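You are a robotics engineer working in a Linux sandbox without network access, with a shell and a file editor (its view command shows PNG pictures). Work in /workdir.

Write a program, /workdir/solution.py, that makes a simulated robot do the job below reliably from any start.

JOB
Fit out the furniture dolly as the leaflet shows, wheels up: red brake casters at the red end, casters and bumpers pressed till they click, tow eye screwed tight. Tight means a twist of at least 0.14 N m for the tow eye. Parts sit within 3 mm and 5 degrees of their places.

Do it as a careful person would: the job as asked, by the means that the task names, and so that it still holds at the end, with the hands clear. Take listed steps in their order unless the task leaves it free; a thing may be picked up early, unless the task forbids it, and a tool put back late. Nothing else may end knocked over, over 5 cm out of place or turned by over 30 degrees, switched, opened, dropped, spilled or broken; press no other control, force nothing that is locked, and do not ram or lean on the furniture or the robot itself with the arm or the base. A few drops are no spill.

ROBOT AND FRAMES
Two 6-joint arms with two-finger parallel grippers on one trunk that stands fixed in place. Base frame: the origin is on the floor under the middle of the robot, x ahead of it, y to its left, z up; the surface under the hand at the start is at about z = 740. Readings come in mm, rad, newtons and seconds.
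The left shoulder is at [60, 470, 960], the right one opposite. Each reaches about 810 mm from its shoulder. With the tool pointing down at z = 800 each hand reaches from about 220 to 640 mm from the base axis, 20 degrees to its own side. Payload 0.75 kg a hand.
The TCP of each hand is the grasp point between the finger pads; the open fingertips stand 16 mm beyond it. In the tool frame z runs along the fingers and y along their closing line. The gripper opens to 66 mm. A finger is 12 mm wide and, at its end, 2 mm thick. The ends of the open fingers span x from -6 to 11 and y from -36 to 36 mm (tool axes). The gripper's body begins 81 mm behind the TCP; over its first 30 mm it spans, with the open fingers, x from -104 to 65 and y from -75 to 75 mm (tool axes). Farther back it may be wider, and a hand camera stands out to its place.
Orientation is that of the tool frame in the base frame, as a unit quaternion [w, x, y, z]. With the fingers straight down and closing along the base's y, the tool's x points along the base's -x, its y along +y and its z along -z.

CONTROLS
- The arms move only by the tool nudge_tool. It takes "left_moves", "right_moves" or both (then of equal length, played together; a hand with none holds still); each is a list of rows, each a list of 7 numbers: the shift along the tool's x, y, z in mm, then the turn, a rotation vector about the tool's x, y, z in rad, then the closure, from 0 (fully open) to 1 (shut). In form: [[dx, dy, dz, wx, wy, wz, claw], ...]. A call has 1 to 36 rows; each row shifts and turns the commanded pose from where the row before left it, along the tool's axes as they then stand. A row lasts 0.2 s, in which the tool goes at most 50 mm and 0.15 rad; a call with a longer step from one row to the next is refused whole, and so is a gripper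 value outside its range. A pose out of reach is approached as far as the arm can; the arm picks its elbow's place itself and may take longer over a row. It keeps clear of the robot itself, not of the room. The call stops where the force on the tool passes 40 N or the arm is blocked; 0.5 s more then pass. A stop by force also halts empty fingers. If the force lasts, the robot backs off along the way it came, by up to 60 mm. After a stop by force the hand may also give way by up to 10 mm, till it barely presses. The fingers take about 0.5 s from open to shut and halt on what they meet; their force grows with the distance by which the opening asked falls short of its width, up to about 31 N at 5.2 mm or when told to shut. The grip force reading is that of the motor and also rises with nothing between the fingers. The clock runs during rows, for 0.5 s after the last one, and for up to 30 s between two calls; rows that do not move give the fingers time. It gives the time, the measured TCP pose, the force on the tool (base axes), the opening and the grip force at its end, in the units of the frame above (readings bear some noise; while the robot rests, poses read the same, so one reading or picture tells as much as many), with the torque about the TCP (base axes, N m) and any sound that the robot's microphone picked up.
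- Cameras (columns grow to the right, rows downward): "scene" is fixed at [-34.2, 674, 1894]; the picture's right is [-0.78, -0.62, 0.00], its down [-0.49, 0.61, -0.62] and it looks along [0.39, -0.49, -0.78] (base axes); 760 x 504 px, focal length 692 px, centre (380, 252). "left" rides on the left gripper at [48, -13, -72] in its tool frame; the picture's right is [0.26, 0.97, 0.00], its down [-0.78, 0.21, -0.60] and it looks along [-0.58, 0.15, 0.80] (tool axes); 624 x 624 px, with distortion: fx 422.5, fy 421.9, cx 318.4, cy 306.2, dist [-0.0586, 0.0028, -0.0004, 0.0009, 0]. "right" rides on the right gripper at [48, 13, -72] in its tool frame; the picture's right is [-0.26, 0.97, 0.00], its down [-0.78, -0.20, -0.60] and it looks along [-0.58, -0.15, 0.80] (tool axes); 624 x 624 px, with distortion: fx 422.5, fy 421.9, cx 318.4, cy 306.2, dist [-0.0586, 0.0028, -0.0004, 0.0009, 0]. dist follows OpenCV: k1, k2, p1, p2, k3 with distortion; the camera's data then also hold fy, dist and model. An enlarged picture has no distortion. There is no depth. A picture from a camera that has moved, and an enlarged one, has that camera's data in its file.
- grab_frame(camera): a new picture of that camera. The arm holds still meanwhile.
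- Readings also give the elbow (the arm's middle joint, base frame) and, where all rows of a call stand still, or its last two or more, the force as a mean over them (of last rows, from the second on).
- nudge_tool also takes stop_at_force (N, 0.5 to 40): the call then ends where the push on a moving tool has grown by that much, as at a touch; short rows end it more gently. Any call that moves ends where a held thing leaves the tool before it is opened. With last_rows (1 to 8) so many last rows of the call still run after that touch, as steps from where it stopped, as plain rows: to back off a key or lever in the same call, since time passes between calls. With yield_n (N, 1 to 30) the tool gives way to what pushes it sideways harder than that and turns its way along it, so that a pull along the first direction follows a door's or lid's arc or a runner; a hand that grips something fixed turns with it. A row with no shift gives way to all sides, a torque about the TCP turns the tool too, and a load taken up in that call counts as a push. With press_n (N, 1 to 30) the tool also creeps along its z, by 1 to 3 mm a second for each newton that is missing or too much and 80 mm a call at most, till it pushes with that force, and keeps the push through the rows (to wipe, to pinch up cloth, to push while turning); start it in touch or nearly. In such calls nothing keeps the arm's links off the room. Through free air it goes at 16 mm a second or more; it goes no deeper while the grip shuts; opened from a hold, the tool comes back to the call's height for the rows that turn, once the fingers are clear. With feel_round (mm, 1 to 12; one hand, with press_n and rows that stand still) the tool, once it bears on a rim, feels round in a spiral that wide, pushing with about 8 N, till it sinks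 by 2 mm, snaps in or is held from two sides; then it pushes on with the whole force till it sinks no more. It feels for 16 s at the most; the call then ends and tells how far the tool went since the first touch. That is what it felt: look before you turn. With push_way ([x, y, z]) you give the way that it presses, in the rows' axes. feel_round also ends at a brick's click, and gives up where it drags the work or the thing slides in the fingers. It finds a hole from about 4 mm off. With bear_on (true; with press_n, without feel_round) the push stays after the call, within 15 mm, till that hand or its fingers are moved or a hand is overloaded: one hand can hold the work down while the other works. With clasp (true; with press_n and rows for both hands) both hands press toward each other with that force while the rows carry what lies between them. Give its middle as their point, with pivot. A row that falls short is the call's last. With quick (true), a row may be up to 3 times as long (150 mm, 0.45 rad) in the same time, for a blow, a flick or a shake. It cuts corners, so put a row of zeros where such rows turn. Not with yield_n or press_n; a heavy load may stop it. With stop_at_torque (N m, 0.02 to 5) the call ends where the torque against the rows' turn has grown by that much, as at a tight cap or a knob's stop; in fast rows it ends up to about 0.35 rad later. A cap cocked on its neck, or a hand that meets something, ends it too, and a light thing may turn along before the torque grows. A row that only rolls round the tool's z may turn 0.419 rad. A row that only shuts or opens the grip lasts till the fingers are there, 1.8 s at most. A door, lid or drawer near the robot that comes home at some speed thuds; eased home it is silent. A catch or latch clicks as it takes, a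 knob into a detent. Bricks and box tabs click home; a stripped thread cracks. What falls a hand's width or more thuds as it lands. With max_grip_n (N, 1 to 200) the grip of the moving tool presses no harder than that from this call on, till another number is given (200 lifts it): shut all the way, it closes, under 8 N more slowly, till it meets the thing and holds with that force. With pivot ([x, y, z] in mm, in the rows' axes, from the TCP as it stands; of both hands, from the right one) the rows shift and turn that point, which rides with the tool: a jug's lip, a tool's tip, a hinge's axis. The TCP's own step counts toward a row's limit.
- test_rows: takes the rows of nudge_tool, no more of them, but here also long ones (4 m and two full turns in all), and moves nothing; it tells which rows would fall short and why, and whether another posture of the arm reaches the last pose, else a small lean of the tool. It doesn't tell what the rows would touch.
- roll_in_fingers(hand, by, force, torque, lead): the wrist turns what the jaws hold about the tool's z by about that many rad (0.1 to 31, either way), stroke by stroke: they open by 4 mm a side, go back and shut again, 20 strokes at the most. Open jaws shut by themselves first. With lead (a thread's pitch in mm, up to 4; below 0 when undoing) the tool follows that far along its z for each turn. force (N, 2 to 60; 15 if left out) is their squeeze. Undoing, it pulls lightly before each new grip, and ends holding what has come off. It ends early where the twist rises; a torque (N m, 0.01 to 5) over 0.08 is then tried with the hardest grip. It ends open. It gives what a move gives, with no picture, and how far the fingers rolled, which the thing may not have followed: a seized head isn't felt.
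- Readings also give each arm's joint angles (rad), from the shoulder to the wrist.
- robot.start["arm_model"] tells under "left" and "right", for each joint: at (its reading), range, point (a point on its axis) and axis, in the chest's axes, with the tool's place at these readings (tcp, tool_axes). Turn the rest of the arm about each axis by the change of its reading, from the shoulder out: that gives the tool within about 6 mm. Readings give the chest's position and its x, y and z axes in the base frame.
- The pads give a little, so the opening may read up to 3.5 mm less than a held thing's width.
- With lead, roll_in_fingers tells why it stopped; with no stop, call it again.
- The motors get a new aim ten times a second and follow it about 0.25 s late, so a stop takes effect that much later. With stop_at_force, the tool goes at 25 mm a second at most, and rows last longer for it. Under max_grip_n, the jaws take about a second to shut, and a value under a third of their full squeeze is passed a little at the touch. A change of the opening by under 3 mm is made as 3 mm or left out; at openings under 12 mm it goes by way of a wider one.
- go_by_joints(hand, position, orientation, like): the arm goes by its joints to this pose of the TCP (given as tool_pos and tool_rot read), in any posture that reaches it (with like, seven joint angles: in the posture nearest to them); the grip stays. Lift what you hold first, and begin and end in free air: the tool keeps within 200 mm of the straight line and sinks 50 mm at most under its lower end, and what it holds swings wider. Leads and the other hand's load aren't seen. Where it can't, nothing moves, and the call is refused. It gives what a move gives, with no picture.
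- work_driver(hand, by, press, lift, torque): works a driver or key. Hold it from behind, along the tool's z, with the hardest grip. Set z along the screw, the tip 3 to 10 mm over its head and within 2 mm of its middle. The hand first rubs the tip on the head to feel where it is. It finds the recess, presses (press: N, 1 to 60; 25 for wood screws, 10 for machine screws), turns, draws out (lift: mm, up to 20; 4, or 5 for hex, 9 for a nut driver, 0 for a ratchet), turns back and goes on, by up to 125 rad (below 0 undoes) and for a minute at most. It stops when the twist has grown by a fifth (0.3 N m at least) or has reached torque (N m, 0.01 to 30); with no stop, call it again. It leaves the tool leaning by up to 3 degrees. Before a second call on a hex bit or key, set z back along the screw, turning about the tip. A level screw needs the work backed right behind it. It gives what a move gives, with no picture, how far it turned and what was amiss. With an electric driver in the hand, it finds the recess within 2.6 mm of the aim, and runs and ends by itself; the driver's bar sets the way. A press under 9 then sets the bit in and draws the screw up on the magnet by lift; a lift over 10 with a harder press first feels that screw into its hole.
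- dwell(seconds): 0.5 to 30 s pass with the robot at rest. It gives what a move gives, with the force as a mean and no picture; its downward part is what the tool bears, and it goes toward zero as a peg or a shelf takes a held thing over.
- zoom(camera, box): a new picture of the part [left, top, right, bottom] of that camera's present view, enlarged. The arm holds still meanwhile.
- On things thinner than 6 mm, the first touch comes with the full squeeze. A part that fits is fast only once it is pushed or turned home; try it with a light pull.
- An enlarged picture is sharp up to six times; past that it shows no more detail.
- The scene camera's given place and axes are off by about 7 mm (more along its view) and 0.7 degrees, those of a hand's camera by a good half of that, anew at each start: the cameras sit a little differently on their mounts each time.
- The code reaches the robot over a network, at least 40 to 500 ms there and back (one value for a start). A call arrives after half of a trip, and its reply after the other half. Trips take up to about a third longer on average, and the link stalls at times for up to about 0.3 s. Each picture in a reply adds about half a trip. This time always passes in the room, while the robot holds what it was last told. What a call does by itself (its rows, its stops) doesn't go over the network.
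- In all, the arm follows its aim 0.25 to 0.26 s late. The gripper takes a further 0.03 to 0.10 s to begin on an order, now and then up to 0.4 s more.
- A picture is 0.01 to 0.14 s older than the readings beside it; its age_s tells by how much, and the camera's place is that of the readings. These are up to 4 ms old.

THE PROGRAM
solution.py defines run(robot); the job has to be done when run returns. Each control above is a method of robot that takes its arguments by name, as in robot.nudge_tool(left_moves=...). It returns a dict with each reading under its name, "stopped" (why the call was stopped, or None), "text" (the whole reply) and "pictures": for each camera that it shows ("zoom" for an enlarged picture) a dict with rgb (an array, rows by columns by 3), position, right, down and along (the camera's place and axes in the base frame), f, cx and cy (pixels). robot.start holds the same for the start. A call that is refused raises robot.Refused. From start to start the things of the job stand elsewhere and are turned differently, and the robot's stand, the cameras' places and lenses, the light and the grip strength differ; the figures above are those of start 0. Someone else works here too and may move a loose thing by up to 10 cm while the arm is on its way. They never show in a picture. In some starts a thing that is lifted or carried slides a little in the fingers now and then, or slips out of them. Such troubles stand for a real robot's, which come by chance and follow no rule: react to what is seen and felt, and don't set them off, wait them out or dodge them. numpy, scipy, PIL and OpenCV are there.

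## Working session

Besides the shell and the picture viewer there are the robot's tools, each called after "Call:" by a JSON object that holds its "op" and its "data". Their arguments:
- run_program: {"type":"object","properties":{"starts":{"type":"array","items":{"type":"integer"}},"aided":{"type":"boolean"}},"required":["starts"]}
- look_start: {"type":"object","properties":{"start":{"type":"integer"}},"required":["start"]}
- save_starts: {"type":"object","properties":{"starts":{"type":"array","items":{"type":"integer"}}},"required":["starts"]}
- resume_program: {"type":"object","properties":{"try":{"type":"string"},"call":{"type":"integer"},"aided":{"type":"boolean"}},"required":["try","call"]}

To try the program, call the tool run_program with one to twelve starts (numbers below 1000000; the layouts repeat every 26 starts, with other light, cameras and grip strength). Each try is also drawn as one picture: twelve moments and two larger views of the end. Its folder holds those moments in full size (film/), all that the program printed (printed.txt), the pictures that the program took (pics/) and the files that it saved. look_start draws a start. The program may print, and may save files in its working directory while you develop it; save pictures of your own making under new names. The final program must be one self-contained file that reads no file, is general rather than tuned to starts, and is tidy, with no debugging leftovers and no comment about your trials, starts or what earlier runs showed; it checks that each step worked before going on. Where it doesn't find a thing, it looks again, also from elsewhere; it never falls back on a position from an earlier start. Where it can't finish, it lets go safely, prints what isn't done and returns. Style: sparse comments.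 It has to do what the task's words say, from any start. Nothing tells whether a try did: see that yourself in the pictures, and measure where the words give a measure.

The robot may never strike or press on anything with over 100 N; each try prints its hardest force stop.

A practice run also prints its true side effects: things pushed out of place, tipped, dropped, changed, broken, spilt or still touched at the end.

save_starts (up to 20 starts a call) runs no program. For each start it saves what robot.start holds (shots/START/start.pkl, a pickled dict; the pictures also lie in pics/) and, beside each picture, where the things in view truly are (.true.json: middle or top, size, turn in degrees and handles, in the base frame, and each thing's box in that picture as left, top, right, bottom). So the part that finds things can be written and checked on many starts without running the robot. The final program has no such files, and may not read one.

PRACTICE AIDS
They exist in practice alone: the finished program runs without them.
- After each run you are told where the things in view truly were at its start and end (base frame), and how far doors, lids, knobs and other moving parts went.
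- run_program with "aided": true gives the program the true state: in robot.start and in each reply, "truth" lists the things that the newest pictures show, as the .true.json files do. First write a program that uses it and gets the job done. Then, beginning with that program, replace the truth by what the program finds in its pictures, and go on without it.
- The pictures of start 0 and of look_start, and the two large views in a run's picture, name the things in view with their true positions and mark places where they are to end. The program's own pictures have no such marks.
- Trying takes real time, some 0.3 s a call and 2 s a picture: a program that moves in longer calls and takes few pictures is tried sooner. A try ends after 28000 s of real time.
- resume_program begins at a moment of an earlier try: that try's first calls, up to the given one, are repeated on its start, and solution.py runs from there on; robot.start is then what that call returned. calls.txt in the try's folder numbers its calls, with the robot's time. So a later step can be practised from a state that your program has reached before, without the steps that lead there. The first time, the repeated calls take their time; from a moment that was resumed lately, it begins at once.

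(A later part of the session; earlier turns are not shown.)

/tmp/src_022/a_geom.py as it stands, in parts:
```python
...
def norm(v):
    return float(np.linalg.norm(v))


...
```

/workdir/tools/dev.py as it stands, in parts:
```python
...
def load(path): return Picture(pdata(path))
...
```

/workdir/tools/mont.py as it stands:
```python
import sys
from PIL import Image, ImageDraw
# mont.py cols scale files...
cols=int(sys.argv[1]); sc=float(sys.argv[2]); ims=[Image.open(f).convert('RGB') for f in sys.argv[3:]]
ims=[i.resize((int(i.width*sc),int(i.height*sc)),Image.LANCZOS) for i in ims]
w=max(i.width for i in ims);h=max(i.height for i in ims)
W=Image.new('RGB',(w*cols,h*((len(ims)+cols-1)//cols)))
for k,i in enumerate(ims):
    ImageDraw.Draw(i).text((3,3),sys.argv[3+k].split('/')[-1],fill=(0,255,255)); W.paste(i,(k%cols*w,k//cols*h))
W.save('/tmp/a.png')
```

```bash
cd /workdir; cat src/h_plan.py
```

```text
# ---------------------------------------------------------------- ways to hold a part and to bring it to its place

PINCH = vec(3, 0, 11)                      # where the fingertips hold a part, in the tool's axes
FACES = 6.3                                # the opening on the faces of the eye's ring
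GAPE = 24.0                                # how much wider than a part the fingers open for it
RELAY, HANDOVER, TOO_HARD = 3.0, 4.0, 40.0
TWIST = 24                                 # degrees by which a bushing is turned to ease it in
OTHER = {"left": "right", "right": "left"}
SIDE = {"left": 1, "right": -1}


def stacked(poses):
    return np.array([pose.R for pose in poses]), np.array([pose.p for pose in poses])


def composed(outer, inner):
    """Every pose of one stack applied to every pose of another."""
    (Ra, pa), (Rb, pb) = outer, inner
    return Ra[:, None] @ Rb, pa[:, None] + pb @ np.swapaxes(Ra, 1, 2)


def sprinkled(solids, spacing):
    ends = np.concatenate([solid.ends for solid in solids])
    points = np.concatenate([np.linspace(a, b, 2 + int(norm(b - a) / spacing)) for a, b in ends])
    return points[np.unique(np.round(points / (0.4 * spacing)), axis=0, return_index=True)[1]]


@functools.lru_cache(None)
def part_points(kind):
    return sprinkled(SHAPES[kind], 20)


@functools.lru_cache(None)
def hand_points(opening):
    return sprinkled(finger_shapes(opening), 16), sprinkled(carriage_shapes(opening) + PALM, 32)


class Grip:
    """The tool's pose in the axes of the part that it holds."""

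    def __init__(self, tool, width, cost=0.0, mounts=0, swivels=False, gape=None):
        """`mounts` is the greatest lean of the hand, in degrees, at which this grip may fit the part."""
        self.tool, self.width, self.cost, self.mounts, self.swivels = tool, width, cost, mounts, swivels
        self.gape = gape or min(round(width + GAPE), OPENING)
        lean = math.atan2(-tool.R[2, 0], -tool.R[2, 2]) / DEG
        # The camera sees a part's tip best when it is on the lower side of a leaning hand.
        self.mount_cost = max(15 - lean, 0) / 35 + (max(abs(lean) - 30, 0) / 14) ** 2 if -tool.R[2, 2] > math.cos(mounts * DEG) else np.inf

    def slid(self, tool):
        return Grip(tool, self.width, self.cost, self.mounts, self.swivels, self.gape)

    def narrowed(self):
        return Grip(self.tool, self.width, self.cost + 1.5, self.mounts, self.swivels, round(self.width + 11))


def pinches(centre, closing, approach, angles, width, cost=0.0, pinch=PINCH, **uses):
    grips = []
    for angle, y in itertools.product(angles, (closing, -closing)):
        z = turn(closing * angle * DEG) @ approach
        R = np.stack([np.cross(y, z), y, z], 1)
        grips.append(Grip(Pose(centre - R @ pinch, R), width, cost, **uses))
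    return grips


def both_ways(*angles):
    return sorted({sign * angle for angle in angles for sign in (1, -1)})


ROUND = [turn(EZ * angle * DEG) @ EX for angle in range(0, 180, 20)]
# With the wheel on the camera's side a caster hides its stem, so those grips cost more.
CASTER_GRIPS = ([Grip(grip.tool, 25.3, 0.5 * (grip.tool.R[0, 0] > 0), mounts=62)
                 for grip in pinches(vec(2, 0, 24), EY, -EZ, both_ways(0, 15, 28, 38, 46, 54), 25.3)]
                + pinches(AXLE, EY, -EZ, (0, 20, 35, 50, 65), 25.3, 0.5)
                + pinches(vec(0, 0, -11), EX, EZ, both_ways(45, 60, 75), 9.0, 0.5)
                + pinches(vec(0, 0, -15), EX, EZ, both_ways(90), 9.0, 0.8)
                + [grip for angle in (-30, 0, 30) for grip in pinches(AXLE, turn(EY * angle * DEG) @ EX, turn(EY * angle * DEG) @ EZ,
                                                                      both_ways(55, 90, 110, 130), 49.0, 1.0, swivels=True)])
GRIPS = {"plain caster": CASTER_GRIPS, "brake caster": CASTER_GRIPS,
         "bushing": [grip for way in ROUND for grip in pinches(vec(0, 0, 6), way, -EZ, both_ways(0, 18, 30, 42, 52), 26.5, mounts=62)
                     + pinches(vec(0, 0, 5), way, -EZ, both_ways(90, 135), 26.5, 1.0)],
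         "bumper": (pinches(vec(0, 0, 15), EX, -EZ, both_ways(0, 15, 28, 38, 46, 54), 33.0, mounts=62)
                    + pinches(vec(0, 0, 13), EX, -EZ, both_ways(135), 33.0, 1.0)
                    + pinches(vec(0, 0, 13), EZ, EX, both_ways(0, 45, 135) + [180], 26.0, 1.0)),
         "eye": (pinches(-EZ * EYE_SHANK, EY, -EZ, [0], FACES, pinch=EZ * 32.5, mounts=11, gape=44)
                 + pinches(-EZ * EYE_SHANK, EY, -EZ, both_ways(5), FACES, 1.0, EZ * 33.0, mounts=11, gape=44)
                 + pinches(-EZ * EYE_SHANK, EY, -EZ, both_ways(9), FACES, 2.2, EZ * 33.5, mounts=11, gape=44)
                 + pinches(vec(0, 0, RING), EX, -EZ, both_ways(0, 25, 42, 54, 66), 33.2, 4.0))}


def at_work(grips):
    """The grips as the hand stands when it fits the part: however it took the eye's faces, it turns it plumb."""
    return [GRIPS["eye"][0] if grip.width == FACES else grip for grip in grips]


class Relief:
    """The heights of all that a hand must keep clear of."""

    def __init__(self, heights):
        self.heights = heights
        # For the fingers, then for the hand's body: heights widened by a margin, and the cost of dipping into them.
        self.levels = [[(heights - 3, np.inf), (widened(heights, 3) - 3, 2.0), (widened(heights, 9) - 3, 0.5)],
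                       [(widened(heights, 6) + 3, np.inf), (widened(heights, 9) + 9, 2.0), (widened(heights, 18) + 16, 0.5)]]

    def crowding(self, R, p, groups):
        cost = np.zeros(len(p))
        for points, levels in zip(groups, self.levels):
            at = (R.reshape(-1, 3) @ points.T).reshape(len(p), 3, -1).swapaxes(1, 2) + p[:, None]
            cells = cells_of(at)
            cost += np.max([np.where((at[..., 2] < heights[cells]).any(1), price, 0) for heights, price in levels], 0)
        return cost

    def cost(self, arm, poses, grips, lift=35):
        """How awkward each grip is at each pose of a part, and a little above it."""
        R, p = composed(stacked(poses), stacked([grip.tool for grip in grips]))
        cost = np.maximum(arm.strain(R, p), arm.strain(R, p + lift * EZ) - 0.5) + [grip.cost for grip in grips]
        cost[np.outer([abs(pose.R[2, 1]) < 0.95 for pose in poses], [grip.swivels for grip in grips])] = np.inf
        gapes = np.array([grip.gape for grip in grips])
        for gape in set(gapes):
            tried = np.isfinite(cost) & (gapes == gape)
            if tried.any():
                cost[tried] += self.crowding(R[tried], p[tried], hand_points(gape))
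        return cost


def clashes(grips, others):
    """The cost of two hands holding one part at once, for each pair of grips, as they come and go."""
    def reaching(held, coming):
        clouds = [grip.tool @ np.concatenate([np.concatenate(hand_points(opening)) - back * EZ for opening, back in
                                              ((round(grip.width), 0), (grip.gape, 0), (grip.gape, 25))]) for grip in coming]
        starts, cloud = np.cumsum([0] + [len(points) for points in clouds[:-1]]), np.concatenate(clouds)
        room = []
        for grip in held:
            points = grip.tool.inv() @ cloud
            gaps = [solid.distance(points) * (1 if k < 2 else 0.45) for k, solid in enumerate(hand_shapes(grip.width))]
            room.append(np.minimum.reduceat(np.min(gaps, 0), starts))
        return np.array(room)

    room = np.minimum(reaching(grips, others), reaching(others, grips).T)
    return np.where(room > 5, np.maximum(11 - room, 0) / 3, np.inf)


@functools.lru_cache(None)
def caster_clashes(grips):
    """A caster held by its wheel swings, so it is neither given nor taken that way."""
    firm = [[k for k, grip in enumerate(some) if not grip.swivels] for some in (grips, CASTER_GRIPS)]
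    cost = np.full((len(grips), len(CASTER_GRIPS)), np.inf)
    if firm[0]:
        cost[np.ix_(*firm)] = clashes([grips[k] for k in firm[0]], [CASTER_GRIPS[k] for k in firm[1]])
    return cost


MEETING_TURNS = Rotation.random(900, random_state=1).as_matrix()


class Route:
    """The cheapest way of a part to any of some poses: at once, set down to be taken anew, or from hand to hand."""

    def __init__(self, world, thing, goals, mounting=True, holding=None):
        self.world, self.thing, self.goals, self.mounting, self.arms = world, thing, goals, mounting, world.body.arms
        self.relief = Relief(world.heights(thing))
        self.grips = GRIPS[thing.kind] + [holding] * bool(holding)
        extra = [grip.mount_cost for grip in self.grips] if mounting else world.hazard(thing, stacked(goals)[1])[:, None]
        grips = at_work(self.grips) if mounting else self.grips
        self.direct = {hand: self.relief.cost(arm, goals, grips) + extra for hand, arm in self.arms.items()}
        if mounting and thing.kind == "bushing":           # the arm must be free to twist it on to a neighbouring goal
            self.direct = {hand: np.maximum(cost, np.minimum(np.roll(cost, 1, 0), np.roll(cost, -1, 0)) - 0.5)
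                           for hand, cost in self.direct.items()}
        self.to_go = {hand: self.direct[hand].min(0) for hand in HANDS}
        self.rests, self.meetings = [], []

    def widen(self, cost):
        """Take in the ways by a resting place or the other hand, unless the direct one is cheap enough."""
        if cost < RELAY or self.rests or self.meetings:
            return self
        self.rests = self.world.rests(self.thing, self.goals[0].p, self.mounting)
        if self.rests:
            self.resting = {hand: self.relief.cost(arm, self.rests, self.grips) for hand, arm in self.arms.items()}
            self.relay = RELAY + self.world.hazard(self.thing, stacked(self.rests)[1])
        if self.thing.kind in CASTERS:
            self.meetings = [Pose((self.world.front + 95, 0, TABLE + 150), R) for R in MEETING_TURNS]
            pointing = composed(stacked(self.meetings), stacked([grip.tool for grip in self.grips]))[0][..., 1, 2]
            self.meeting = {hand: self.relief.cost(arm, self.meetings, self.grips) + 8 * np.maximum(SIDE[hand] * pointing + 0.2, 0)
                            for hand, arm in self.arms.items()}
            self.clash = caster_clashes(tuple(CASTER_GRIPS))
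            if len(self.grips) > len(CASTER_GRIPS):
                self.clash = np.pad(np.vstack([self.clash, caster_clashes((self.grips[-1],))]), ((0, 0), (0, 1)), constant_values=np.inf)
        for _ in range(3):
            self.to_go = {hand: np.min([cost.min(0) for cost in self.ways(hand).values()], 0) for hand in HANDS}
        return self

    def ways(self, hand):
        """For each kind of next step, the whole cost by the part's next pose and the grip held now."""
        ways, usual = {"goal": self.direct[hand]}, slice(len(GRIPS[self.thing.kind]))
        if self.rests:
            onward = np.min([(self.resting[taker] + self.to_go[taker])[:, usual].min(1) for taker in HANDS], 0)
            ways["rest"] = self.resting[hand] + (onward + self.relay)[:, None]
        if self.meetings:
            onward = self.meeting[OTHER[hand]] + self.to_go[OTHER[hand]]
            ways["hand over"] = self.meeting[hand] + HANDOVER + np.stack(
                [(onward[:, np.isfinite(row)] + row[np.isfinite(row)]).min(1, initial=np.inf) for row in self.clash], 1)
        return ways

    def first(self):
        """The cost from where the part lies, and the hand and grip to take it by."""
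        return self.widen(self.taking()[0]).taking()

    def taking(self):
        grips, pose = self.grips + [grip.narrowed() for grip in self.grips], self.thing.pose
        costs = np.array([self.relief.cost(self.arms[hand], [pose], grips)[0] + np.tile(self.to_go[hand], 2) for hand in HANDS])
        for hand, tool in self.thing.failed:
            costs[HANDS.index(hand)] += [2.5 * (norm(rotvec(tool.T @ (pose @ grip.tool).R)) < 0.3) for grip in grips]
        hand, grip = np.unravel_index(costs.argmin(), costs.shape)
        return costs.min(), HANDS[hand], grips[grip]

    def next(self, hand):
        """The cost from the grip held now, the step to take, the part's pose at it and the other hand's grip."""
        self.widen(self.direct[hand][:, -1].min())
        step, costs = min(((step, costs[:, -1]) for step, costs in self.ways(hand).items()), key=lambda way: way[1].min())
        k, taken = costs.argmin(), None
        if step == "hand over":
            taken = self.grips[(self.meeting[OTHER[hand]][k] + self.to_go[OTHER[hand]] + self.clash[-1]).argmin()]
        return costs[k], step, {"goal": self.goals, "rest": self.rests, "hand over": self.meetings}[step][k], taken


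# ---------------------------------------------------------------- the places on the frame, and moving the frame into reach

class Seat:
    def __init__(self, kind, point, name):
        self.kind, self.point, self.name, self.thing, self.tries = kind, point, name, None, 0
        self.poses = spun(Pose(point), 180 if kind == "bumper" else TWIST)

    def goals(self, frame):
        return [frame @ pose for pose in self.poses]

    def holds(self, thing, frame):
        return norm((thing.pose.p - frame @ self.point)[:2]) < 9 and tilt_of(thing.pose.R) < 20 * DEG


class Hole:
    """A pose for a part in the frame or a block, which goes along with what is learnt of them."""

    def __init__(self, world, pose):
        self.body, self.block = world.body, world.block_under(pose.p)
        self.local = self.carrier.inv() @ pose

    @property
    def carrier(self):
        return flat(*self.block.pose.p[:2], self.block.pose.yaw, self.block.pose.p[2]) if self.block else self.body.frame

    @property
    def pose(self):
        return self.carrier @ self.local


def leaflet_steps():
    """The seats to fill, step by step."""
    ends = {-1: "plain", 1: "red"}
    return [[Seat("bumper", vec(PIN_X * end, 0, BAR_TOP), f"the bumper at the {ends[end]} end") for end in ends],
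            [Seat("eye", INSERT, "the tow eye")],
            [Seat("bushing", socket, f"a bushing at the {ends[np.sign(socket[0])]} end") for socket in SOCKETS],
            *[[Seat(kind, socket + FLANGE * EZ, f"a {kind} at the {ends[end]} end") for socket in SOCKETS if socket[0] * end > 0]
              for end, kind in ((-1, "plain caster"), (1, "brake caster"))]]


def reach_cost(arm, seat, frames):
    """How hard it is for an arm to fill a seat at each pose of the frame, with nothing in the way."""
    grips = at_work(grip for grip in GRIPS[seat.kind] if np.isfinite(grip.mount_cost))
    if seat.kind == "bumper":
        R, p = composed(frames, stacked([Pose(seat.point) @ grip.tool for grip in grips]))
        return (arm.strain(R, p + 20 * EZ) + [grip.mount_cost for grip in grips]).min(1)
    radii = np.arange(200.0, 900.0, 10)
    grips = [grip for grip in grips if abs(grip.tool.R[0, 1]) > 0.99] if seat.kind == "bushing" else grips
    yaws = (np.arange(4) * 90 + TWIST / 2) * DEG
    poses = [flat(*(arm.shoulder[:2] + (r, 0)), yaw, TABLE + seat.point[2] + 20) for r in radii for yaw in yaws]
    cost = arm.strain(*composed(stacked(poses), stacked([grip.tool for grip in grips]))) + [grip.mount_cost for grip in grips]
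    places = frames[1] + frames[0] @ seat.point
    table = np.minimum(cost.reshape(len(radii), -1).min(1), TOO_HARD)
    return np.interp(np.linalg.norm((places - arm.shoulder)[:, :2], axis=1), radii, table)


RAIL_GRIPS = [grip for x in range(-105, 106, 35) for y in (-82.5, 82.5)
              for grip in pinches(vec(x, y, RAIL_TOP - 8), EY, -EZ, both_ways(0, 16, 32, 44), 54.0, 0.5 * (abs(x) > 80))]
FOOTPRINT = vec(170, 110)


def frame_stack(places):
    return turns(EZ, places[..., 2]), np.concatenate([places[..., :2], np.full(places.shape[:-1] + (1,), TABLE)], -1)


def room_beside(places, points):
    """How far points lie outside the frame at each of its places (x, y, yaw)."""
    R, p = frame_stack(places)
    local = (points - p[..., None, :2]) @ R[..., :2, :2]
    return (np.abs(local) - FOOTPRINT).max(-1).min(-1)


def borne(world, frames, point):
    """Whether the table is right under this point of the frame."""
    return (frames[1] + frames[0] @ point)[..., 0] > world.front + 12


class Shift:
    """A slide of the frame along a path, the parts that lie in its way and the hands' grips on its rails."""

    def __init__(self, path, in_the_way):
        self.path, self.in_the_way, self.grips = [flat(*place) for place in path], in_the_way, {}

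    def swept(self):
        return widened(heights_of([([box(*zip(-FOOTPRINT, FOOTPRINT), (0, 1), "wood")], pose) for pose in self.path]), 12) > TABLE

    def find_grips(self, world):
        scene = [(SHAPES[thing.kind], thing.pose) for thing in world.things if not thing.body and thing not in self.in_the_way]
        around = Relief(np.maximum(heights_of(scene), world.backdrop()))
        carried = Relief(heights_of(world.scene()[:1] + [(SHAPES[thing.kind], thing.pose) for thing in world.things if thing.body]))
        carried.levels[0] = [(heights - 20 * (heights < TABLE + RAIL_TOP), price) for heights, price in carried.levels[0]]
        costs = {hand: np.maximum(around.cost(arm, self.path[::3], RAIL_GRIPS).max(0), carried.cost(arm, self.path[:1], RAIL_GRIPS)[0])
                 for hand, arm in world.body.arms.items()}
        options = {hand: [k for k in np.argsort(costs[hand])[:30] if costs[hand][k] < 6] for hand in HANDS}
        if not all(options.values()):
            return np.inf
        left, right = ([RAIL_GRIPS[k] for k in options[hand]] for hand in HANDS)
        apart = np.array([[(self.path[0].R @ (a.tool @ PINCH - b.tool @ PINCH)) for b in right] for a in left])
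        total = costs["left"][options["left"], None] + costs["right"][options["right"]] + clashes(left, right) * 3
        total += np.where(apart[..., 1] > 100, np.maximum(200 - np.linalg.norm(apart, axis=2), 0) / 40, np.inf)
        a, b = np.unravel_index(total.argmin(), total.shape)
        self.grips = {"left": left[a], "right": right[b]}
        return total.min()


def shifts_for(world, seat, later):
    """Slides of the frame that bring a seat into reach, and the later ones too if may be; the best first."""
    here, arms = world.body.state[Body.SLOTS["frame"]], world.body.arms
    moves = np.array(list(itertools.product(np.arange(-225, 81, 15), np.arange(-180, 181, 15), np.arange(-42, 43, 7) * DEG)))
    places = here + moves
    frames = frame_stack(places)
    margin = 35 * np.abs(np.sin(places[:, 2]))
    steady = np.all([borne(world, (frames[0], frames[1] - margin[:, None] * EX), vec(x, 0, 0)) for x in (-100, 100)], 0)
    keep = steady & borne(world, frames, seat.point) & (places[:, 0] < max(here[0] + 1, 480))
    moves, places = moves[keep], places[keep]
    frames = frame_stack(places)

    def need(seat):
        parts = [thing.pose.p for thing in world.loose(seat.kind)]
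        price = 3 * RELAY if seat.kind == "eye" else RELAY
        detour = {hand: price * all(norm(point - arm.shoulder) > 740 for point in parts) for hand, arm in arms.items()}
        cost = np.min([reach_cost(arm, seat, frames) + detour[hand] for hand, arm in arms.items()], 0)
        return np.where(borne(world, frames, seat.point), cost, np.inf)

    cost = 1.5 * need(seat) + sum(np.minimum(need(other), 9) * (0.7 if other.kind in ("bumper", "eye") else 0.35) for other in later)
    cost += np.linalg.norm(moves * (1, 1, 200), axis=1) / 120 + 4 * (np.abs(wrap(places[:, 2] - world.first_yaw)) > 28.5 * DEG)
    keep = np.argsort(cost)[:2500]
    keep = keep[cost[keep] < 2 * TOO_HARD]
    # The frame goes straight, or first toward the robot and then sideways and round.
    share = np.linspace(0, 1, 7)[:, None]
    legs = np.array([np.tile(share, 3), np.clip(np.hstack([2 * share, 2 * share - 1, 2 * share - 1]), 0, 1)])
    paths = (here + moves[keep, None, None] * legs).reshape(-1, len(share), 3)
    cost = (cost[keep, None] + (0, 0.3)).ravel()
    blocking = {}
    for thing in world.things:
        if not thing.body and norm(thing.pose.p[:2] - here[:2]) < 520:
            points = (thing.pose @ part_points(thing.kind))[:, :2]
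            points = points if thing.kind in FIXTURES else points[ConvexHull(points).vertices]
            room = room_beside(paths, points)
            blocking[thing] = room.min(1) < min(10, room[0, 0] - 1)
            cost += np.where(blocking[thing], RELAY if thing.kind in ("bushing", "bumper") else np.inf, 0)
    offered = []
    for k in np.argsort(cost):
        if np.isfinite(cost[k]) and all(norm((paths[k, -1] - place) * (1, 1, 200)) > 32 for place in offered):
            offered.append(paths[k, -1])
            yield Shift(paths[k], [thing for thing in blocking if blocking[thing][k]])
```

```bash
cd /workdir; cat src/i_eyes.py
```

```text
# ---------------------------------------------------------------- moving about and looking

WAIT = {hand: Pose((290, 440 * side, 960), downward(0)) for hand, side in SIDE.items()}
PARK = {hand: Pose((236, 618 * side, 1000), downward(40 * DEG * side)) for hand, side in SIDE.items()}
# Places of the left hand, with its yaw and tilt, from which the table is first looked over; the right one's mirror them.
SURVEY = [(420, 320, 1040, 0, -30), (540, 320, 1000, -90, -30), (460, 320, 1040, -120, -30), (500, 130, 900, -130, 0),
          (500, 80, 1000, -30, 15), (380, 120, 930, -20, 0), (400, 60, 960, 0, 15), (370, 0, 900, 50, 12), (340, 200, 1040, 90, -30)]
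GOOD_SCORE = {"eye": 0.6, "plain caster": 0.52, "brake caster": 0.52, "caster block": 0.5, "tray": 0.5}


def good(kind, fit):
    return fit.score > GOOD_SCORE.get(kind, 0.6) and fit.count > 20


def weight_of(fit):
    return fit.count * fit.score ** 2


class Looker:
    """Takes the hands about over the table and keeps what is known of it up to date."""

    def __init__(self, robot):
        self.body = Body(robot)
        self.arms, self.world = self.body.arms, World(self.body)
        self.loads = {}                    # for a hand that holds a part: the part and the grip
        self.last_seen = None              # where a part has just gone missing
        self.calibrated = dict.fromkeys(("scene", *HANDS), 0)

    def carried(self, hand):
        return self.loads[hand][0] if hand in self.loads else None

    def way_to(self, arm, goal):
        """Poses that lead up, across and down to a goal, clear of the table's things and the other hand."""
        points = np.concatenate(hand_points(OPENING))
        if arm.name in self.loads:
            thing, grip = self.loads[arm.name]
            points = np.concatenate([points, grip.tool.inv() @ part_points(thing.kind)])
        start, other = arm.tool, self.arms[OTHER[arm.name]].tool.p
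        level = max(start.p[2], goal.p[2])
        ends = [Pose((*pose.p[:2], level), pose.R) for pose in (start, goal)]
        beside = [pose.moved(EY * SIDE[arm.name] * 100 * (norm(pose.p - other) < 300)) for pose in ends]
        if norm(goal.p - start.p) < 30 and norm(rotvec(start.R.T @ goal.R)) < 0.2:
            return [goal]
        heights = widened(self.world.heights(self.carried(arm.name)), 21)
        path = [arm.tool_at(q) for q in arm.line(*map(arm.solve, beside))] + ends + beside
        cloud = np.concatenate([pose @ points for pose in path])
        rise = np.clip((heights[cells_of(cloud)] + 20 - cloud[:, 2]).max(), 0, 140)
        way = [start]
        for pose in [pose.moved(EZ * rise) for pose in (ends[0], *beside, ends[1])]:
            way += [pose] * bool(norm(gap(pose, way[-1]) * (1, 1, 1, 100, 100, 100)) > 6)
        return way[1:] + [goal]

    def travel(self, arm, goal, opening=None):
        if opening is not None:
            arm.claw = 1 - opening / OPENING
        self.body.follow({arm: self.way_to(arm, goal)})

    def send(self, places, hands=HANDS):
        routes = {self.arms[hand]: self.way_to(self.arms[hand], places[hand]) for hand in hands
                  if norm(self.arms[hand].tool.p - places[hand].p) > 40}
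        if routes:
            self.body.follow(routes)

    def make_room_for(self, arm):
        other = self.arms[OTHER[arm.name]]
        if other.tool.p[1] * SIDE[other.name] < 400:
            self.send(WAIT, [other.name])

    def overlook(self, arm, point, distance=200, like=None):
        """A picture of a point from above, by whichever attitude of the hand is easiest."""
        like, mount = arm.tool.R if like is None else like, arm.mount()
        sight = mount.p + distance * mount.R @ unit(vec(0, -0.16, 1))
        attitudes = [downward(yaw * DEG, tilt * DEG) for yaw in range(0, 360, 15) for tilt in (-30, -15, 0, 15, 30)]
        views = [Grip(Pose(-R @ sight, R), OPENING, norm(rotvec(R.T @ like)) / 2 + max((R @ unit(sight - mount.p))[2] + 0.85, 0) * 5)
                 for R in attitudes]
        cost = Relief(self.world.heights() + 18).cost(arm, [Pose(point)], views, lift=0)[0]
        if not np.isfinite(cost.min()):
            if distance > 400:
                raise Trouble("a place is out of sight")
            return self.overlook(arm, point, distance + 60, like)
        self.make_room_for(arm)
        self.travel(arm, Pose(point) @ views[cost.argmin()].tool, OPENING)
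        return self.body.photo(arm.name)

    def nearer_arm(self, point):
        return min(self.arms.values(), key=lambda arm: norm(point - arm.shoulder))

    def surroundings(self, picture, without=None):
        """What may hide or back a thing in a picture: the things on the table and those in the hands."""
        held = {thing: (SHAPES[thing.kind], (picture.tool if hand == picture.camera else self.arms[hand].tool) @ grip.tool.inv())
                for hand, (thing, grip) in self.loads.items()}
        things = [(thing, held.get(thing) or (SHAPES[thing.kind], thing.pose)) for thing in self.world.things if thing is not without]
        return [shape for _, shape in things if picture.camera == "scene" or norm(shape[1].p - picture.pose.p) < 450]

    def see_frame(self, picture, shift=4.0, tilt=1.0):
        """Learn from the frame in a picture; tells whether it is seen."""
        body, others = self.body, self.surroundings(picture)
        frame, doubt = body.frame, np.sqrt(np.diag(body.cov)[Body.SLOTS["frame"]])
        cov = about(spread(shift, tilt), frame.p - picture.pose.p) + spread((doubt[0], doubt[1], 0), 0, doubt[2] / DEG)
        distance = (picture.pose.p[2] - TABLE - RAIL_TOP) * 1.2
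        radius = np.clip(picture.f[0] * (1.5 * (shift + doubt[0]) / distance + tilt * DEG), 20, 110)
        spins = (0, -1, 1) if tilt > 2 or doubt[2] > 1.5 * DEG else (0,)
        guesses = [frame.turned(turn(EZ * spin * max(doubt[2], 3 * DEG))) for spin in spins]
        fit = locate(picture, SHAPES["frame"], guesses, cov, radius, others, tries=1 + len(spins))
        fit = refine(picture, SHAPES["frame"], fit.pose, cov, others, prior=frame, reaches=(4, 3, 2.5))
        if fit.score < 0.42 or fit.count < 45:
            return False
        noise = about(spread(0.5, 0.15), frame.p - picture.pose.p) if picture.camera != "scene" else spread(0.5, 0.15)
        for _ in range(2):
            state, cov, surprise = body.learn(picture, fit, lambda state: flat(*state[Body.SLOTS["frame"]]), noise)
            if surprise < 30:
                break
            body.doubt_frame(6, 2)
        body.accept(state, cov)
        body.aim(picture)
        return True

    def check_frame(self, picture, doubt=1.0):
        """The same from close by, where the hand's place beside the frame is what counts."""
        self.body.doubt_arm(self.arms[picture.camera], doubt)
        self.body.doubt_frame(doubt / 2, doubt / 5)
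        return self.see_frame(picture) or self.see_frame(picture, 12, 2.5)

    def see(self, picture, thing, play, pose=None, cov=None):
        """The fit of a thing within `play` mm of where it is expected."""
        pose, others = pose or thing.pose, self.world.scene()[:1] + self.surroundings(picture, thing)
        spins = range(-20, 21, 5) if thing.kind == "eye" else (0,) if play < 10 or thing.kind == "bushing" else (0, -12, 12)
        guesses = [pose.turned(turn(EZ * spin * DEG), pose @ LOOKS[thing.kind].patch) for spin in spins]
        if thing.kind == "eye":
            return find_eye(picture, guesses, play, others, cov)
        radius = np.clip(picture.f[0] * play / norm(pose.p - picture.pose.p), 12, 70)
        cov = spread((play / 2, play / 2, 2), 0.5 if thing.kind in FIXTURES else 2.5, 7) if cov is None else cov
        return locate(picture, SHAPES[thing.kind], guesses, cov, radius, others)

    def see_block(self, picture, block):
        """The fit of a block, also if it has been moved."""
        fit = self.see(picture, block, 14)
        if not good(block.kind, fit):
            evidence = Evidence(picture, self.world.scene(block))
            for found in evidence.search(block.kind, lambda points: np.linalg.norm(points - block.pose.p, axis=-1) < 160, 2):
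                fit = found if quality(block.kind, found) > 0.7 and found.score > fit.score + 0.1 else fit
            if fit.pose.R[:, 0] @ block.pose.R[:, 0] < 0:
                fit.pose = fit.pose.turned(turn(EZ * math.pi))
        return fit

    def review(self, picture):
        """Refit the loose things that a hand's picture shows."""
        for thing in self.world.loose(*FIXTURES) + self.world.loose(*PARTS):
            in_view = picture.has_in_view(thing.middle, 35) and norm(thing.middle - picture.pose.p) < 340
            if in_view and thing not in map(self.carried, HANDS):
                fit = self.see_block(picture, thing) if thing.kind in FIXTURES[:2] else self.see(picture, thing, 14)
                if good(thing.kind, fit):
                    self.world.settle(thing, fit.pose)

    def confirm(self, picture, thing):
        """Make sure of where a part lies. One that is not there, nor close by, counts as missing from now on."""
        world = self.world
        best = max((self.see(picture, thing, 18, pose) for pose in look_alikes(thing.kind, thing.pose)), key=weight_of)
        # A part on its side looks much alike in several poses, so all of them are tried.
        if not good(thing.kind, best) or tilt_of(thing.pose.R) > 30 * DEG and best.score < 0.85:
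            world.things.remove(thing)
            for find in world.finds(picture, [thing.kind]):
                close = norm(find.fit.pose.p - thing.pose.p) < (60 if good(thing.kind, best) else 200)
                if close and find.quality > 0.5 and find.fit.score > best.score + 0.03:
                    best = find.fit
            if not good(thing.kind, best):
                world.refuted.append((thing.kind, thing.pose.p))
                self.last_seen = thing.middle
                raise Trouble(f"the {thing.kind} is not where it was")
            world.things.append(thing)
        world.settle(thing, best.pose)

    def belief(self, find, views):
        """How sure a find is once the sharpest pictures of its place are asked, and the pose that they bear out best."""
        views = sorted((view for view in views if view is find.evidence.picture or view.has_in_view(find.middle, 15)),
                       key=lambda view: norm(find.middle - view.pose.p) / view.f[0])[:6]
        for view in views:
            if view not in find.checks:
                find.checks[view] = [self.see(view, Thing(find.kind, pose), 9) for pose in look_alikes(find.kind, find.fit.pose)]
        fits = max(zip(*map(find.checks.get, views)), key=lambda fits: sum(map(weight_of, fits)))
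        agreeing = [fit for fit in fits if norm(Thing(find.kind, fit.pose).middle - find.middle) < 9 + 5 * (find.kind in FIXTURES)]
        scores = [min(fit.score / FULL_SCORE.get(find.kind, 1), 1) * (1 if fit in agreeing else 0.6) for fit in fits]
        support = np.mean((sorted(scores, reverse=True) + [0.6] * 3)[:4])
        return 0.35 * min(find.quality, 1) + 0.65 * support, max(agreeing, key=weight_of, default=find.fit).pose

    def take_in(self, pool, views, bar):
        """Accept finds, the surest first; what one explains no longer counts for another."""
        world = self.world
        while True:
            pool[:] = [find for find in pool if find.quality > 0.3 and world.has_room_for(find)]
            belief, pose, find = max(((*self.belief(find, views), find) for find in pool), key=lambda it: it[0], default=(0, 0, 0))
            if belief < bar:
                return
            pool.remove(find)
            world.things.append(Thing(find.kind, pose))
            world.settle(world.things[-1], pose)
            for evidence in {other.evidence for other in pool}:
                evidence.explain(find.kind, pose)
            for other in pool:
                if norm(other.middle - find.middle) < 150:
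                    other.fit.merit, other.checks = min(other.fit.merit, other.evidence.match(other.kind, other.fit.pose, 1.5)[0]), {}

    def gather(self, pictures, views, pool, *stages):
        """Find missing things in pictures, some kinds after others, and check them in the views; doubtful finds stay in the pool."""
        for kinds, picture in itertools.product(stages, pictures):
            pool += self.world.finds(picture, kinds)
            self.take_in(pool, views, 0.74)

    def scene_views(self):
        """The scene camera's whole picture, then enlarged ones of the table's right, middle and left."""
        self.send(PARK)
        pictures = [self.body.photo("scene")]
        for ys in ((-480, -140), (-170, 170), (140, 480)):
            pixels = pictures[0].project(np.array(list(itertools.product((250, 730), ys, (TABLE, TABLE + 60)))))
            low, high = np.maximum(pixels.min(0), 0), np.minimum(pixels.max(0), pictures[0].size)
            if (high - low).min() > 30:
                pictures.append(self.body.photo("scene", (*low, *high)))
        return pictures

    def sweep(self, unsure=()):
        """Pictures of the whole table by all cameras; a hand whose camera's mount is unsure calibrates it on the way."""
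        pictures, unsure = self.scene_views(), set(unsure)
        for (hand, side), (x, y, z, yaw, tilt) in itertools.product(SIDE.items(), SURVEY):
            self.make_room_for(self.arms[hand])
            self.travel(self.arms[hand], Pose((x, y * side, max(z, 990 * (hand in self.loads))), downward(yaw * side * DEG, tilt * DEG)))
            if hand in unsure and self.body.calibrate_mount(self.body.photo(hand)).score > 0.4:
                unsure.remove(hand)
            pictures.append(self.body.photo(hand))
        return pictures

    def find_frame(self, pictures):
        """Find the frame where most of the pictures agree, and calibrate the arms and cameras by it."""
        body = self.body
        fits = [fit for picture in pictures for fit in Evidence(picture, []).search("frame", self.world.inside, 2)]
        groups = [[other for other in fits if norm(gap(other.pose, fit.pose) * (1, 1, 1, 230, 230, 230)) < 70] for fit in fits]
        group = max(groups, key=lambda group: sum(fit.rank for fit in group), default=[])
        if all(quality("frame", fit) < 0.55 for fit in group):
            raise Lost("the frame is nowhere to be seen")
        mean = np.average([gap(fit.pose, group[0].pose) for fit in group], 0, [fit.rank ** 2 for fit in group])
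        body.reset_frame(stepped(group[0].pose, mean), 25, 2)
        shown = {picture: picture.has_in_view(body.frame @ part_points("frame")).mean() for picture in pictures}
        for picture in sorted(pictures, key=lambda picture: (picture.camera == "scene", -shown[picture])):
            if shown[picture] > 0.15:
                body.aim(picture)
                doubt = (10, 0.8) if picture.camera == "scene" else (10, 4) if self.calibrated[picture.camera] < 2 else (6, 2.5)
                self.calibrated[picture.camera] += self.see_frame(picture, *doubt)
        for picture in pictures:
            body.aim(picture)

    def find_anew(self):
        """Look the table over again for the frame and what may have been pushed aside."""
        pictures = self.sweep()
        self.find_frame(pictures)
        for picture in pictures:
            self.review(picture)

    def look_over(self, points):
        for point in points:
            with contextlib.suppress(Trouble):
                yield self.overlook(self.nearer_arm(point), point, 270)

    def search(self, kinds, views, pool):
        """Look for the missing parts of these kinds: where one was last, by the scene camera, at doubtful finds, everywhere."""
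        world = self.world

        def rounds():
            yield from ([picture] for picture in self.look_over([self.last_seen] * (self.last_seen is not None)))
            if not any(view.camera == "scene" for view in views):
                yield self.scene_views()[1:]
            hints = []
            for find in sorted(pool, key=lambda find: -self.belief(find, views)[0]):
                hints += [find.middle] * all(norm(find.middle - hint) > 60 for hint in hints)
            side = np.mean([-1 if kind in CASTERS else 1 for kind in world.missing(kinds)])
            grid = [vec(x, y, TABLE) for y in (-300, -150, 0, 150, 300, 440, -440) for x in (360, 510, 660)]
            for picture in self.look_over(hints[:4] + sorted(grid, key=lambda point: abs(point[1] - 280 * side))):
                yield [picture]

        for pictures in rounds() if world.missing(kinds) else ():
            for picture in pictures:
                self.review(picture)
            views += pictures
            self.gather(pictures, views, pool, *([kind for kind in stage if kind in kinds] for stage in (PLAIN, FAINT)))
            if not world.missing(kinds):
                break
        else:
            self.take_in(pool, views, 0.62)
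        self.last_seen = None

    def survey(self):
        """Look the table over with all cameras, calibrate them and the arms by the frame, and find all the things."""
        body, world = self.body, self.world
        unsure = [hand for hand in HANDS if body.calibrate_mount(body.develop(hand, body.first_pictures[hand])).score < 0.4]
        pictures = self.sweep(unsure)
        self.find_frame(pictures)
        world.first_yaw = body.frame.yaw
        views, pool = [picture for picture in pictures[1:] if self.calibrated[picture.camera]], []
        self.gather(views, views, pool, FIXTURES[:1], FIXTURES[1:], PLAIN)
        world.map_table(views, 130)
        self.gather(views, views, pool, FAINT)
        world.leeway = np.inf
        self.search(PARTS, views, pool)
        world.map_table(views, 70)

    def check_load(self, arm, picture):
        """Fit the held part in the fingers; tells whether it has slid much."""
        thing, grip = self.loads[arm.name]
        if arm.opening < grip.width - 4.5:
            raise Trouble(f"the {thing.kind} has slipped")
        if grip.width == FACES:
            return False                   # held by its faces, the eye shows too little of itself
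        shape, others = SHAPES[thing.kind], self.world.scene()[:1] + self.surroundings(picture, thing)
        expected, pinch, axes = picture.tool @ grip.tool.inv(), picture.tool @ PINCH, picture.tool.R
        backdrop = "table" if unit(pinch - picture.pose.p)[2] < -0.6 else None
        free = 20 if grip.swivels else 4 if thing.kind == "eye" else 1.2
        best, merit, sure = Fit(expected), 0.0, GOOD_SCORE.get(thing.kind, 0.6) + 0.12
        for shift, pitch, pitches in ((1.5, 3, (0,)), (3, 5, (0, -7, 7)), (6, 12, range(-35, 36, 7))):
            cov = about(spread((shift, 0.6, shift), (free, pitch, free), axes=axes), expected.p - pinch)
            guesses = [expected.turned(turn(axes[:, 1] * angle * DEG), pinch) for angle in pitches]
            if thing.kind == "eye":
                fit = find_eye(picture, guesses, 1.5 * shift, others, cov)
            else:
                fit = locate(picture, shape, guesses, cov, 8 * shift, others, backdrop, tries=1 + len(pitches) // 3)
            # Between the pads a part can slide and swing, but not move across them; a great change needs good grounds.
            across = (fit.pose @ (expected.inv() @ pinch) - pinch) @ axes[:, 1]
            grounds = fit.score - min(0.013 * norm(gap(fit.pose, expected) * (1, 1, 1, 45, 45, 45)), 0.15)
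            if abs(across) < 2.2 and grounds > merit + 0.02:
                best, merit = fit, grounds
            if best.score > sure:
                break
        if merit < sure - 0.35:
            return False
        self.loads[arm.name] = thing, grip.slid(best.pose.inv() @ picture.tool)
        change = gap(best.pose, expected)
        return norm(change[:3]) > 7 or norm(np.cross(change[3:], expected.R[:, 2])) > 10 * DEG
```

```bash
cd /workdir; f(){ awk -v a=$2 -v b=$3 '$1+0>=a && $1+0<=b' runs/022_start$1/trace.txt | grep -v "cheapest" | cut -c1-170; echo; }; f 104 425 452; f 110 178 192; f 110 429 450; f 141 536 545; python3 tools/mont.py 4 0.45 runs/022_start104/v042[5-9].jpg runs/022_start104/v04[34]*.jpg | tail -1
```

```text
 426  866    . caster block 0.99/163 moved [-0.9 -0.3  1.1] 1deg true[-1, 1, -1]/0
 426  866    . tray 0.48/97 moved [-1.2  1.  -0.8] 1deg 
 426  866    . plain caster 0.58/115 moved [ 1.1 -7.1 -0. ] 10deg true[-1, 7, 0]/93
 426  866    . plain caster 0.57/115 moved [0.  0.  0.1] 0deg true[-1, 7, 0]/93
 426  866    . plain caster 0.61/121 moved [-0.7  8.5 -0.1] 11deg true[-1, 5, 0]/93
 426  866    first  = (5.4 right grip105)
 428  873    . plain caster 0.51/119 moved [-0.2 -0.2  0.5] 0deg true[-1, 5, -1]/93
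 433  879    trim 4 [ 0.7 -1.5 -1.3] -> [-0.3  0.8 -0.7]
 434  880    grip [0.0]
 436  884   !! Trouble grasp the plain caster was not gripped well
 436  884  empty_hands 
 436  884   come_up 
 438  887  === fill plain caster cpu 88
 438  887   first  = (7.9 right grip105)
 438  887  shift_frame seat[-125, -82] 7.9
 438  887    first  = (7.9 right grip105)
 438  887    first  = (7.9 right grip105)
 438  887    first  = (7.9 right grip105)
 438  887    first  = (8.2 right grip105)
 438  887    first  = (7.9 right grip105)
 438  887    first  = (7.9 right grip105)
 438  887    first  = (7.9 right grip105)
 438  887    first  = (7.9 right grip105)
 438  887    first  = (8.0 right grip105)
 438  887    first  = (7.9 right grip105)
 438  887  shift_frame = False
 438  887  take plain caster(501,-328,17|-74/93) True
 438  887   grasp plain caster(501,-328,17|-74/93) True
 438  887    first  = (7.9 right grip105)
 440  899    . caster block 0.98/228 moved [ 0.4  0.4 -0.7] 0deg true[-1, 1, 0]/0
 440  899    . tray 0.46/100 moved [ 2.7 -1.3 -4.7] 1deg true[1, -3, -2]/0
 440  899    . plain caster 0.65/126 moved [13.9 -4.6 -0.3] 5deg true[0, 5, 0]/93
 440  899    . plain caster 0.64/123 moved [ 0.2  0.  -0.1] 0deg true[-1, 5, 0]/93
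 440  899    . plain caster 0.61/114 moved [-1.4 -8.9 -0.3] 11deg true[-1, 8, 0]/93
 440  899    first  = (5.8 right grip105)
 442  905    . plain caster 0.24/45 moved [-2.3 -9.4  0.6] 3deg true[1, 11, 0]/93
 443  906   !! Trouble grasp the plain caster is not between the fingers
 443  906  empty_hands 
 443  906   come_up 
 445  909  === fill plain caster cpu 101
 445  909   first  = (5.8 right grip-105)
 445  909  take plain caster(517,-325,16|54/93) True
 445  909   grasp plain caster(517,-325,16|54/93) True
 445  909    first  = (5.8 right grip-105)
 447  916    . caster block 1.02/231 moved [-0.8  0.6 -0.5] 0deg true[-1, 0, 1]/0
 447  916    . tray 0.71/69 moved [ 2.  -6.8  0.1] 0deg true[2, 3, -7]/0
 447  916    . plain caster 0.61/141 moved [-0.7 -2.3  1.6] 3deg true[-1, 3, -1]/93
 447  916    . plain caster 0.62/145 moved [ 0.  -0.   0.1] 0deg true[-1, 3, -1]/93
 447  916    . plain caster 0.56/126 moved [ 0.3  1.9 -0. ] 2deg true[0, 6, -1]/93
 447  916    first  = (5.3 right grip-105)
 449  921    . plain caster 0.59/171 moved [-0.4  0.1  1.8] 3deg true[-1, 3, -3]/93
 450  923    trim 0 [ 0.1  0.4 -0.2] -> [ 0.1  0.4 -0.2]
 451  924    grip [10.1]
 451  924   grasp = R

 179  345    . frame 0.97/499 moved [-0.9 -0.3  0. ] 1deg true[-1, 1, 0]/0
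 180  345    . frame 0.98/452 moved [0.  0.4 0. ] 0deg true[-1, 1, 0]/0
 181  352  shift_frame = True
 181  352  === fill eye cpu 113
 181  352  draw_near eye(595,385,34|91/1)
 181  352  draw_near = False
 181  352  take eye(595,385,34|91/1) True
 181  352   grasp eye(595,385,34|91/1) True
 181  352    first  = (1.1 left grip-0)
 183  356    . bushing block 1.00/379 moved [-1.9 -0.3 -0.3] 0deg true[1, 1, 0]/0
 183  356    . bushing 0.74/60 moved [ 0.1  0.4 -1.3] 2deg true[0, 1, 1]/0
 183  356    . eye 0.63/141 moved [ 0.3 -0.  -0.1] 6deg true[0, 0, 1]/0
 183  356    . bushing 0.19/17 moved [ 1.3 -1.7 -0.1] 1deg true[-1, -12, -11]/79
 183  356    . eye 0.68/137 moved [ 0.   0.  -0.3] 3deg true[1, 0, 1]/0
 183  356    first  = (1.1 left grip-0)
 185  359    . eye 0.51/217 moved [-11.7   8.    0.1] 6deg true[12, -8, 1]/0
 186  361   !! Trouble grasp the eye is not between the fingers
 186  361  empty_hands 
 186  361   come_up 
 188  363  === fill eye cpu 113
 188  363  draw_near eye(594,384,33|89/1)
 188  363  draw_near = False
 188  363  take eye(594,384,33|89/1) True
 188  363   grasp eye(594,384,33|89/1) True
 188  363    first  = (1.1 left grip-0)
 190  369    . bushing block 1.00/401 moved [-0.1  0.3  0. ] 0deg true[1, 0, 0]/0
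 190  369    . bushing 0.95/58 moved [-1.7 -0.1  0.4] 1deg true[0, 0, 0]/0
 190  369    . bushing 0.94/47 moved [ 0.4 -0.8  0.4] 1deg true[0, 1, 1]/0
 190  369    . eye 0.83/148 moved [-0.4  0.4  0.6] 1deg true[1, -1, 1]/0
 190  369    . eye 0.87/149 moved [-0.1  0.   0.2] 0deg true[1, -1, 0]/0
 190  369    first  = (1.1 left grip-0)
 192  372    . eye 0.82/220 moved [-0.  -0.9 -0.6] 1deg true[1, 0, 1]/0

 431  862    . tray 0.56/40 moved [-7.7 -7.4  1.1] 0deg 
 431  862    . caster block 0.87/188 moved [-1.   0.5  0.8] 0deg true[-1, 1, 1]/0
 431  862    . brake caster 0.79/124 moved [ 2.2 -2.3 -0.4] 1deg true[-3, 1, 2]/0
 431  862    . brake caster 0.82/128 moved [ 1.9 -3.8 -0.5] 3deg true[-3, -1, 1]/0
 431  862    . plain caster 0.71/112 moved [-1.2 -0.7 -0.2] 3deg true[1, 1, 0]/0
 431  862    . plain caster 0.71/114 moved [-0.3 -0.  -0.2] 1deg true[1, 1, 0]/0
 431  862    first  = (5.7 right grip46)
 433  867    . plain caster 0.41/118 moved [-0.4 -0.9 -3.4] 1deg true[1, 1, 3]/0
 438  873    trim 4 [ 1.4  0.9 -0.6] -> [-0.3 -0.3  1.4]
 439  874    grip [29.5]
 441  879   !! Trouble grasp the plain caster was not gripped well
 441  879  empty_hands 
 441  879   come_up 
 443  882  === fill plain caster cpu 130
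 443  882   first  = (7.1 right grip-0)
 443  882   first  = (6.6 right grip28)
 443  882  take plain caster(487,-209,36|22/0) True
 443  882   grasp plain caster(487,-209,36|22/0) True
 443  882    first  = (6.6 right grip28)
 445  886    . tray 0.56/97 moved [1.1 5.2 3.4] 0deg 
 445  886    . caster block 0.95/175 moved [-0.2  1.3  1.1] 0deg true[-1, -1, 0]/0
 445  886    . brake caster 0.80/118 moved [-0.5  0.4 -0.1] 1deg true[-2, -1, 1]/0
 445  886    . plain caster 0.72/62 moved [0.4 1.1 0.2] 3deg true[1, 0, 2]/0
 445  886    . plain caster 0.76/115 moved [-0.5  1.5 -1.8] 2deg true[1, -1, -1]/0
 445  886    . plain caster 0.77/116 moved [-0.3  0.2 -0.4] 1deg true[1, -2, 0]/0
 445  886    first  = (6.6 right grip28)
 447  890    . plain caster 0.71/218 moved [ 1.3 -1.6  0.5] 1deg true[0, 0, -1]/0

 537 1092  take brake caster(338,-233,16|-120/93) True
 537 1092   grasp brake caster(338,-233,16|-120/93) True
 537 1092    first  = (5.3 right grip105)
 539 1100    . brake caster 0.33/78 moved [-0.2  5.3  1.2] 14deg true[-36, -25, -3]/91
 539 1100    . brake caster 0.34/79 moved [-0.2  5.2  1.3] 14deg true[-36, -25, -3]/91
 539 1100    . brake caster 0.36/84 moved [-3.   4.3  0.6] 11deg true[-33, -47, -1]/91
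 539 1100   !! Trouble grasp the brake caster is not where it was
 539 1100  empty_hands 
 539 1100   come_up 
 541 1104  === fill brake caster cpu 167
 543 1106  . brake caster 0.56/109 moved [ 1.2  1.1 -0.9] 3deg true[4, -2, 0]/91
 543 1106  . brake caster 0.57/112 moved [ 4.1  1.5 -0.3] 7deg true[-20, -5, -1]/91
 543 1106  scene_views 
```

```bash
cd /workdir; for r in runs/022_start*; do echo $r $(grep HEARD $r/trace.txt | sed 's/.*HEARD//' | sort | uniq -c | tr '\n' ';'); done; python3 - <<'E'
import pickle,numpy as np
L=[]
with open('runs/022_start111/log.pkl','rb') as f:
    try:
        while 1: L.append(pickle.load(f))
    except EOFError: pass
for n in list(range(487,496))+list(range(512,520)):
    name,kw,d=L[n]
    if 'right_contact_force' in d: print(n,name,d['right_tool_pos'],d['right_contact_force'],d.get('right_mean force'),d['right_grip_width'])
import glob
for r in sorted(glob.glob('runs/022_start*')):
    L=[]
    with open(r+'/log.pkl','rb') as f:
        try:
            while 1: L.append(pickle.load(f))
        except EOFError: pass
    out=[]
    for n,(name,kw,d) in enumerate(L):
        for h in ('left','right'):
            if h+'_contact_force' in d and np.linalg.norm(d[h+'_contact_force'])>27: out.append((n,h[0],np.round(d[h+'_contact_force']).astype(int).tolist()))
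    print(r,out)
E
```

```text
runs/022_start104 6 snap;
runs/022_start106 6 snap;
runs/022_start108 6 snap;
runs/022_start110 6 snap;
runs/022_start111 6 snap;
runs/022_start133 6 snap;
runs/022_start141 6 snap;
488 nudge_tool [492.8, -239.4, 775.3] [-0.2, -2.0, 15.2] None 19.4
489 nudge_tool [493.1, -239.3, 775.0] [-4.0, -2.7, 20.3] None 19.1
490 nudge_tool [493.1, -239.2, 774.9] [-5.2, -6.4, 25.0] None 19.0
491 nudge_tool [493.2, -239.2, 774.8] [-7.2, -6.4, 28.0] None 18.8
492 nudge_tool [493.4, -239.4, 774.8] [-9.1, -8.6, 30.2] None 18.6
493 nudge_tool [490.6, -238.2, 771.7] [-1.0, 0.4, 0.6] [-8.49, -7.2, 28.65] 10.0
494 nudge_tool [490.2, -238.6, 806.6] [-3.1, -2.3, -5.9] None 0.2
513 nudge_tool [500.1, -243.5, 775.1] [-4.1, -2.6, 15.2] None 32.2
514 nudge_tool [501.3, -242.9, 774.2] [-0.2, -2.2, 22.0] None 31.8
515 nudge_tool [501.0, -243.2, 774.1] [-4.9, -4.2, 19.7] None 32.2
516 nudge_tool [500.5, -244.4, 771.2] [-6.3, -7.2, 20.5] None 32.3
517 nudge_tool [500.6, -244.3, 771.1] [-8.3, -8.1, 22.6] None 32.2
518 nudge_tool [493.9, -244.6, 756.1] [0.6, -1.6, 11.1] [-0.6, -2.8, 12.25] 9.5
519 nudge_tool [485.8, -246.5, 773.8] [-3.2, -2.0, -6.7] None 9.5
runs/022_start104 [(39, 'r', [14, 24, 1]), (132, 'r', [14, 10, 27]), (421, 'r', [12, 26, 19])]
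runs/022_start106 [(88, 'l', [12, -8, 25]), (380, 'r', [17, 17, 22]), (429, 'l', [6, -8, 30]), (490, 'l', [3, -8, 27])]
runs/022_start108 [(483, 'r', [14, 20, 14])]
runs/022_start110 [(493, 'r', [7, 21, 17])]
runs/022_start111 [(39, 'r', [13, 24, 2]), (491, 'r', [-7, -6, 28]), (492, 'r', [-9, -9, 30])]
runs/022_start133 [(64, 'l', [13, -5, 31]), (91, 'r', [0, -2, 28])]
runs/022_start141 []
```

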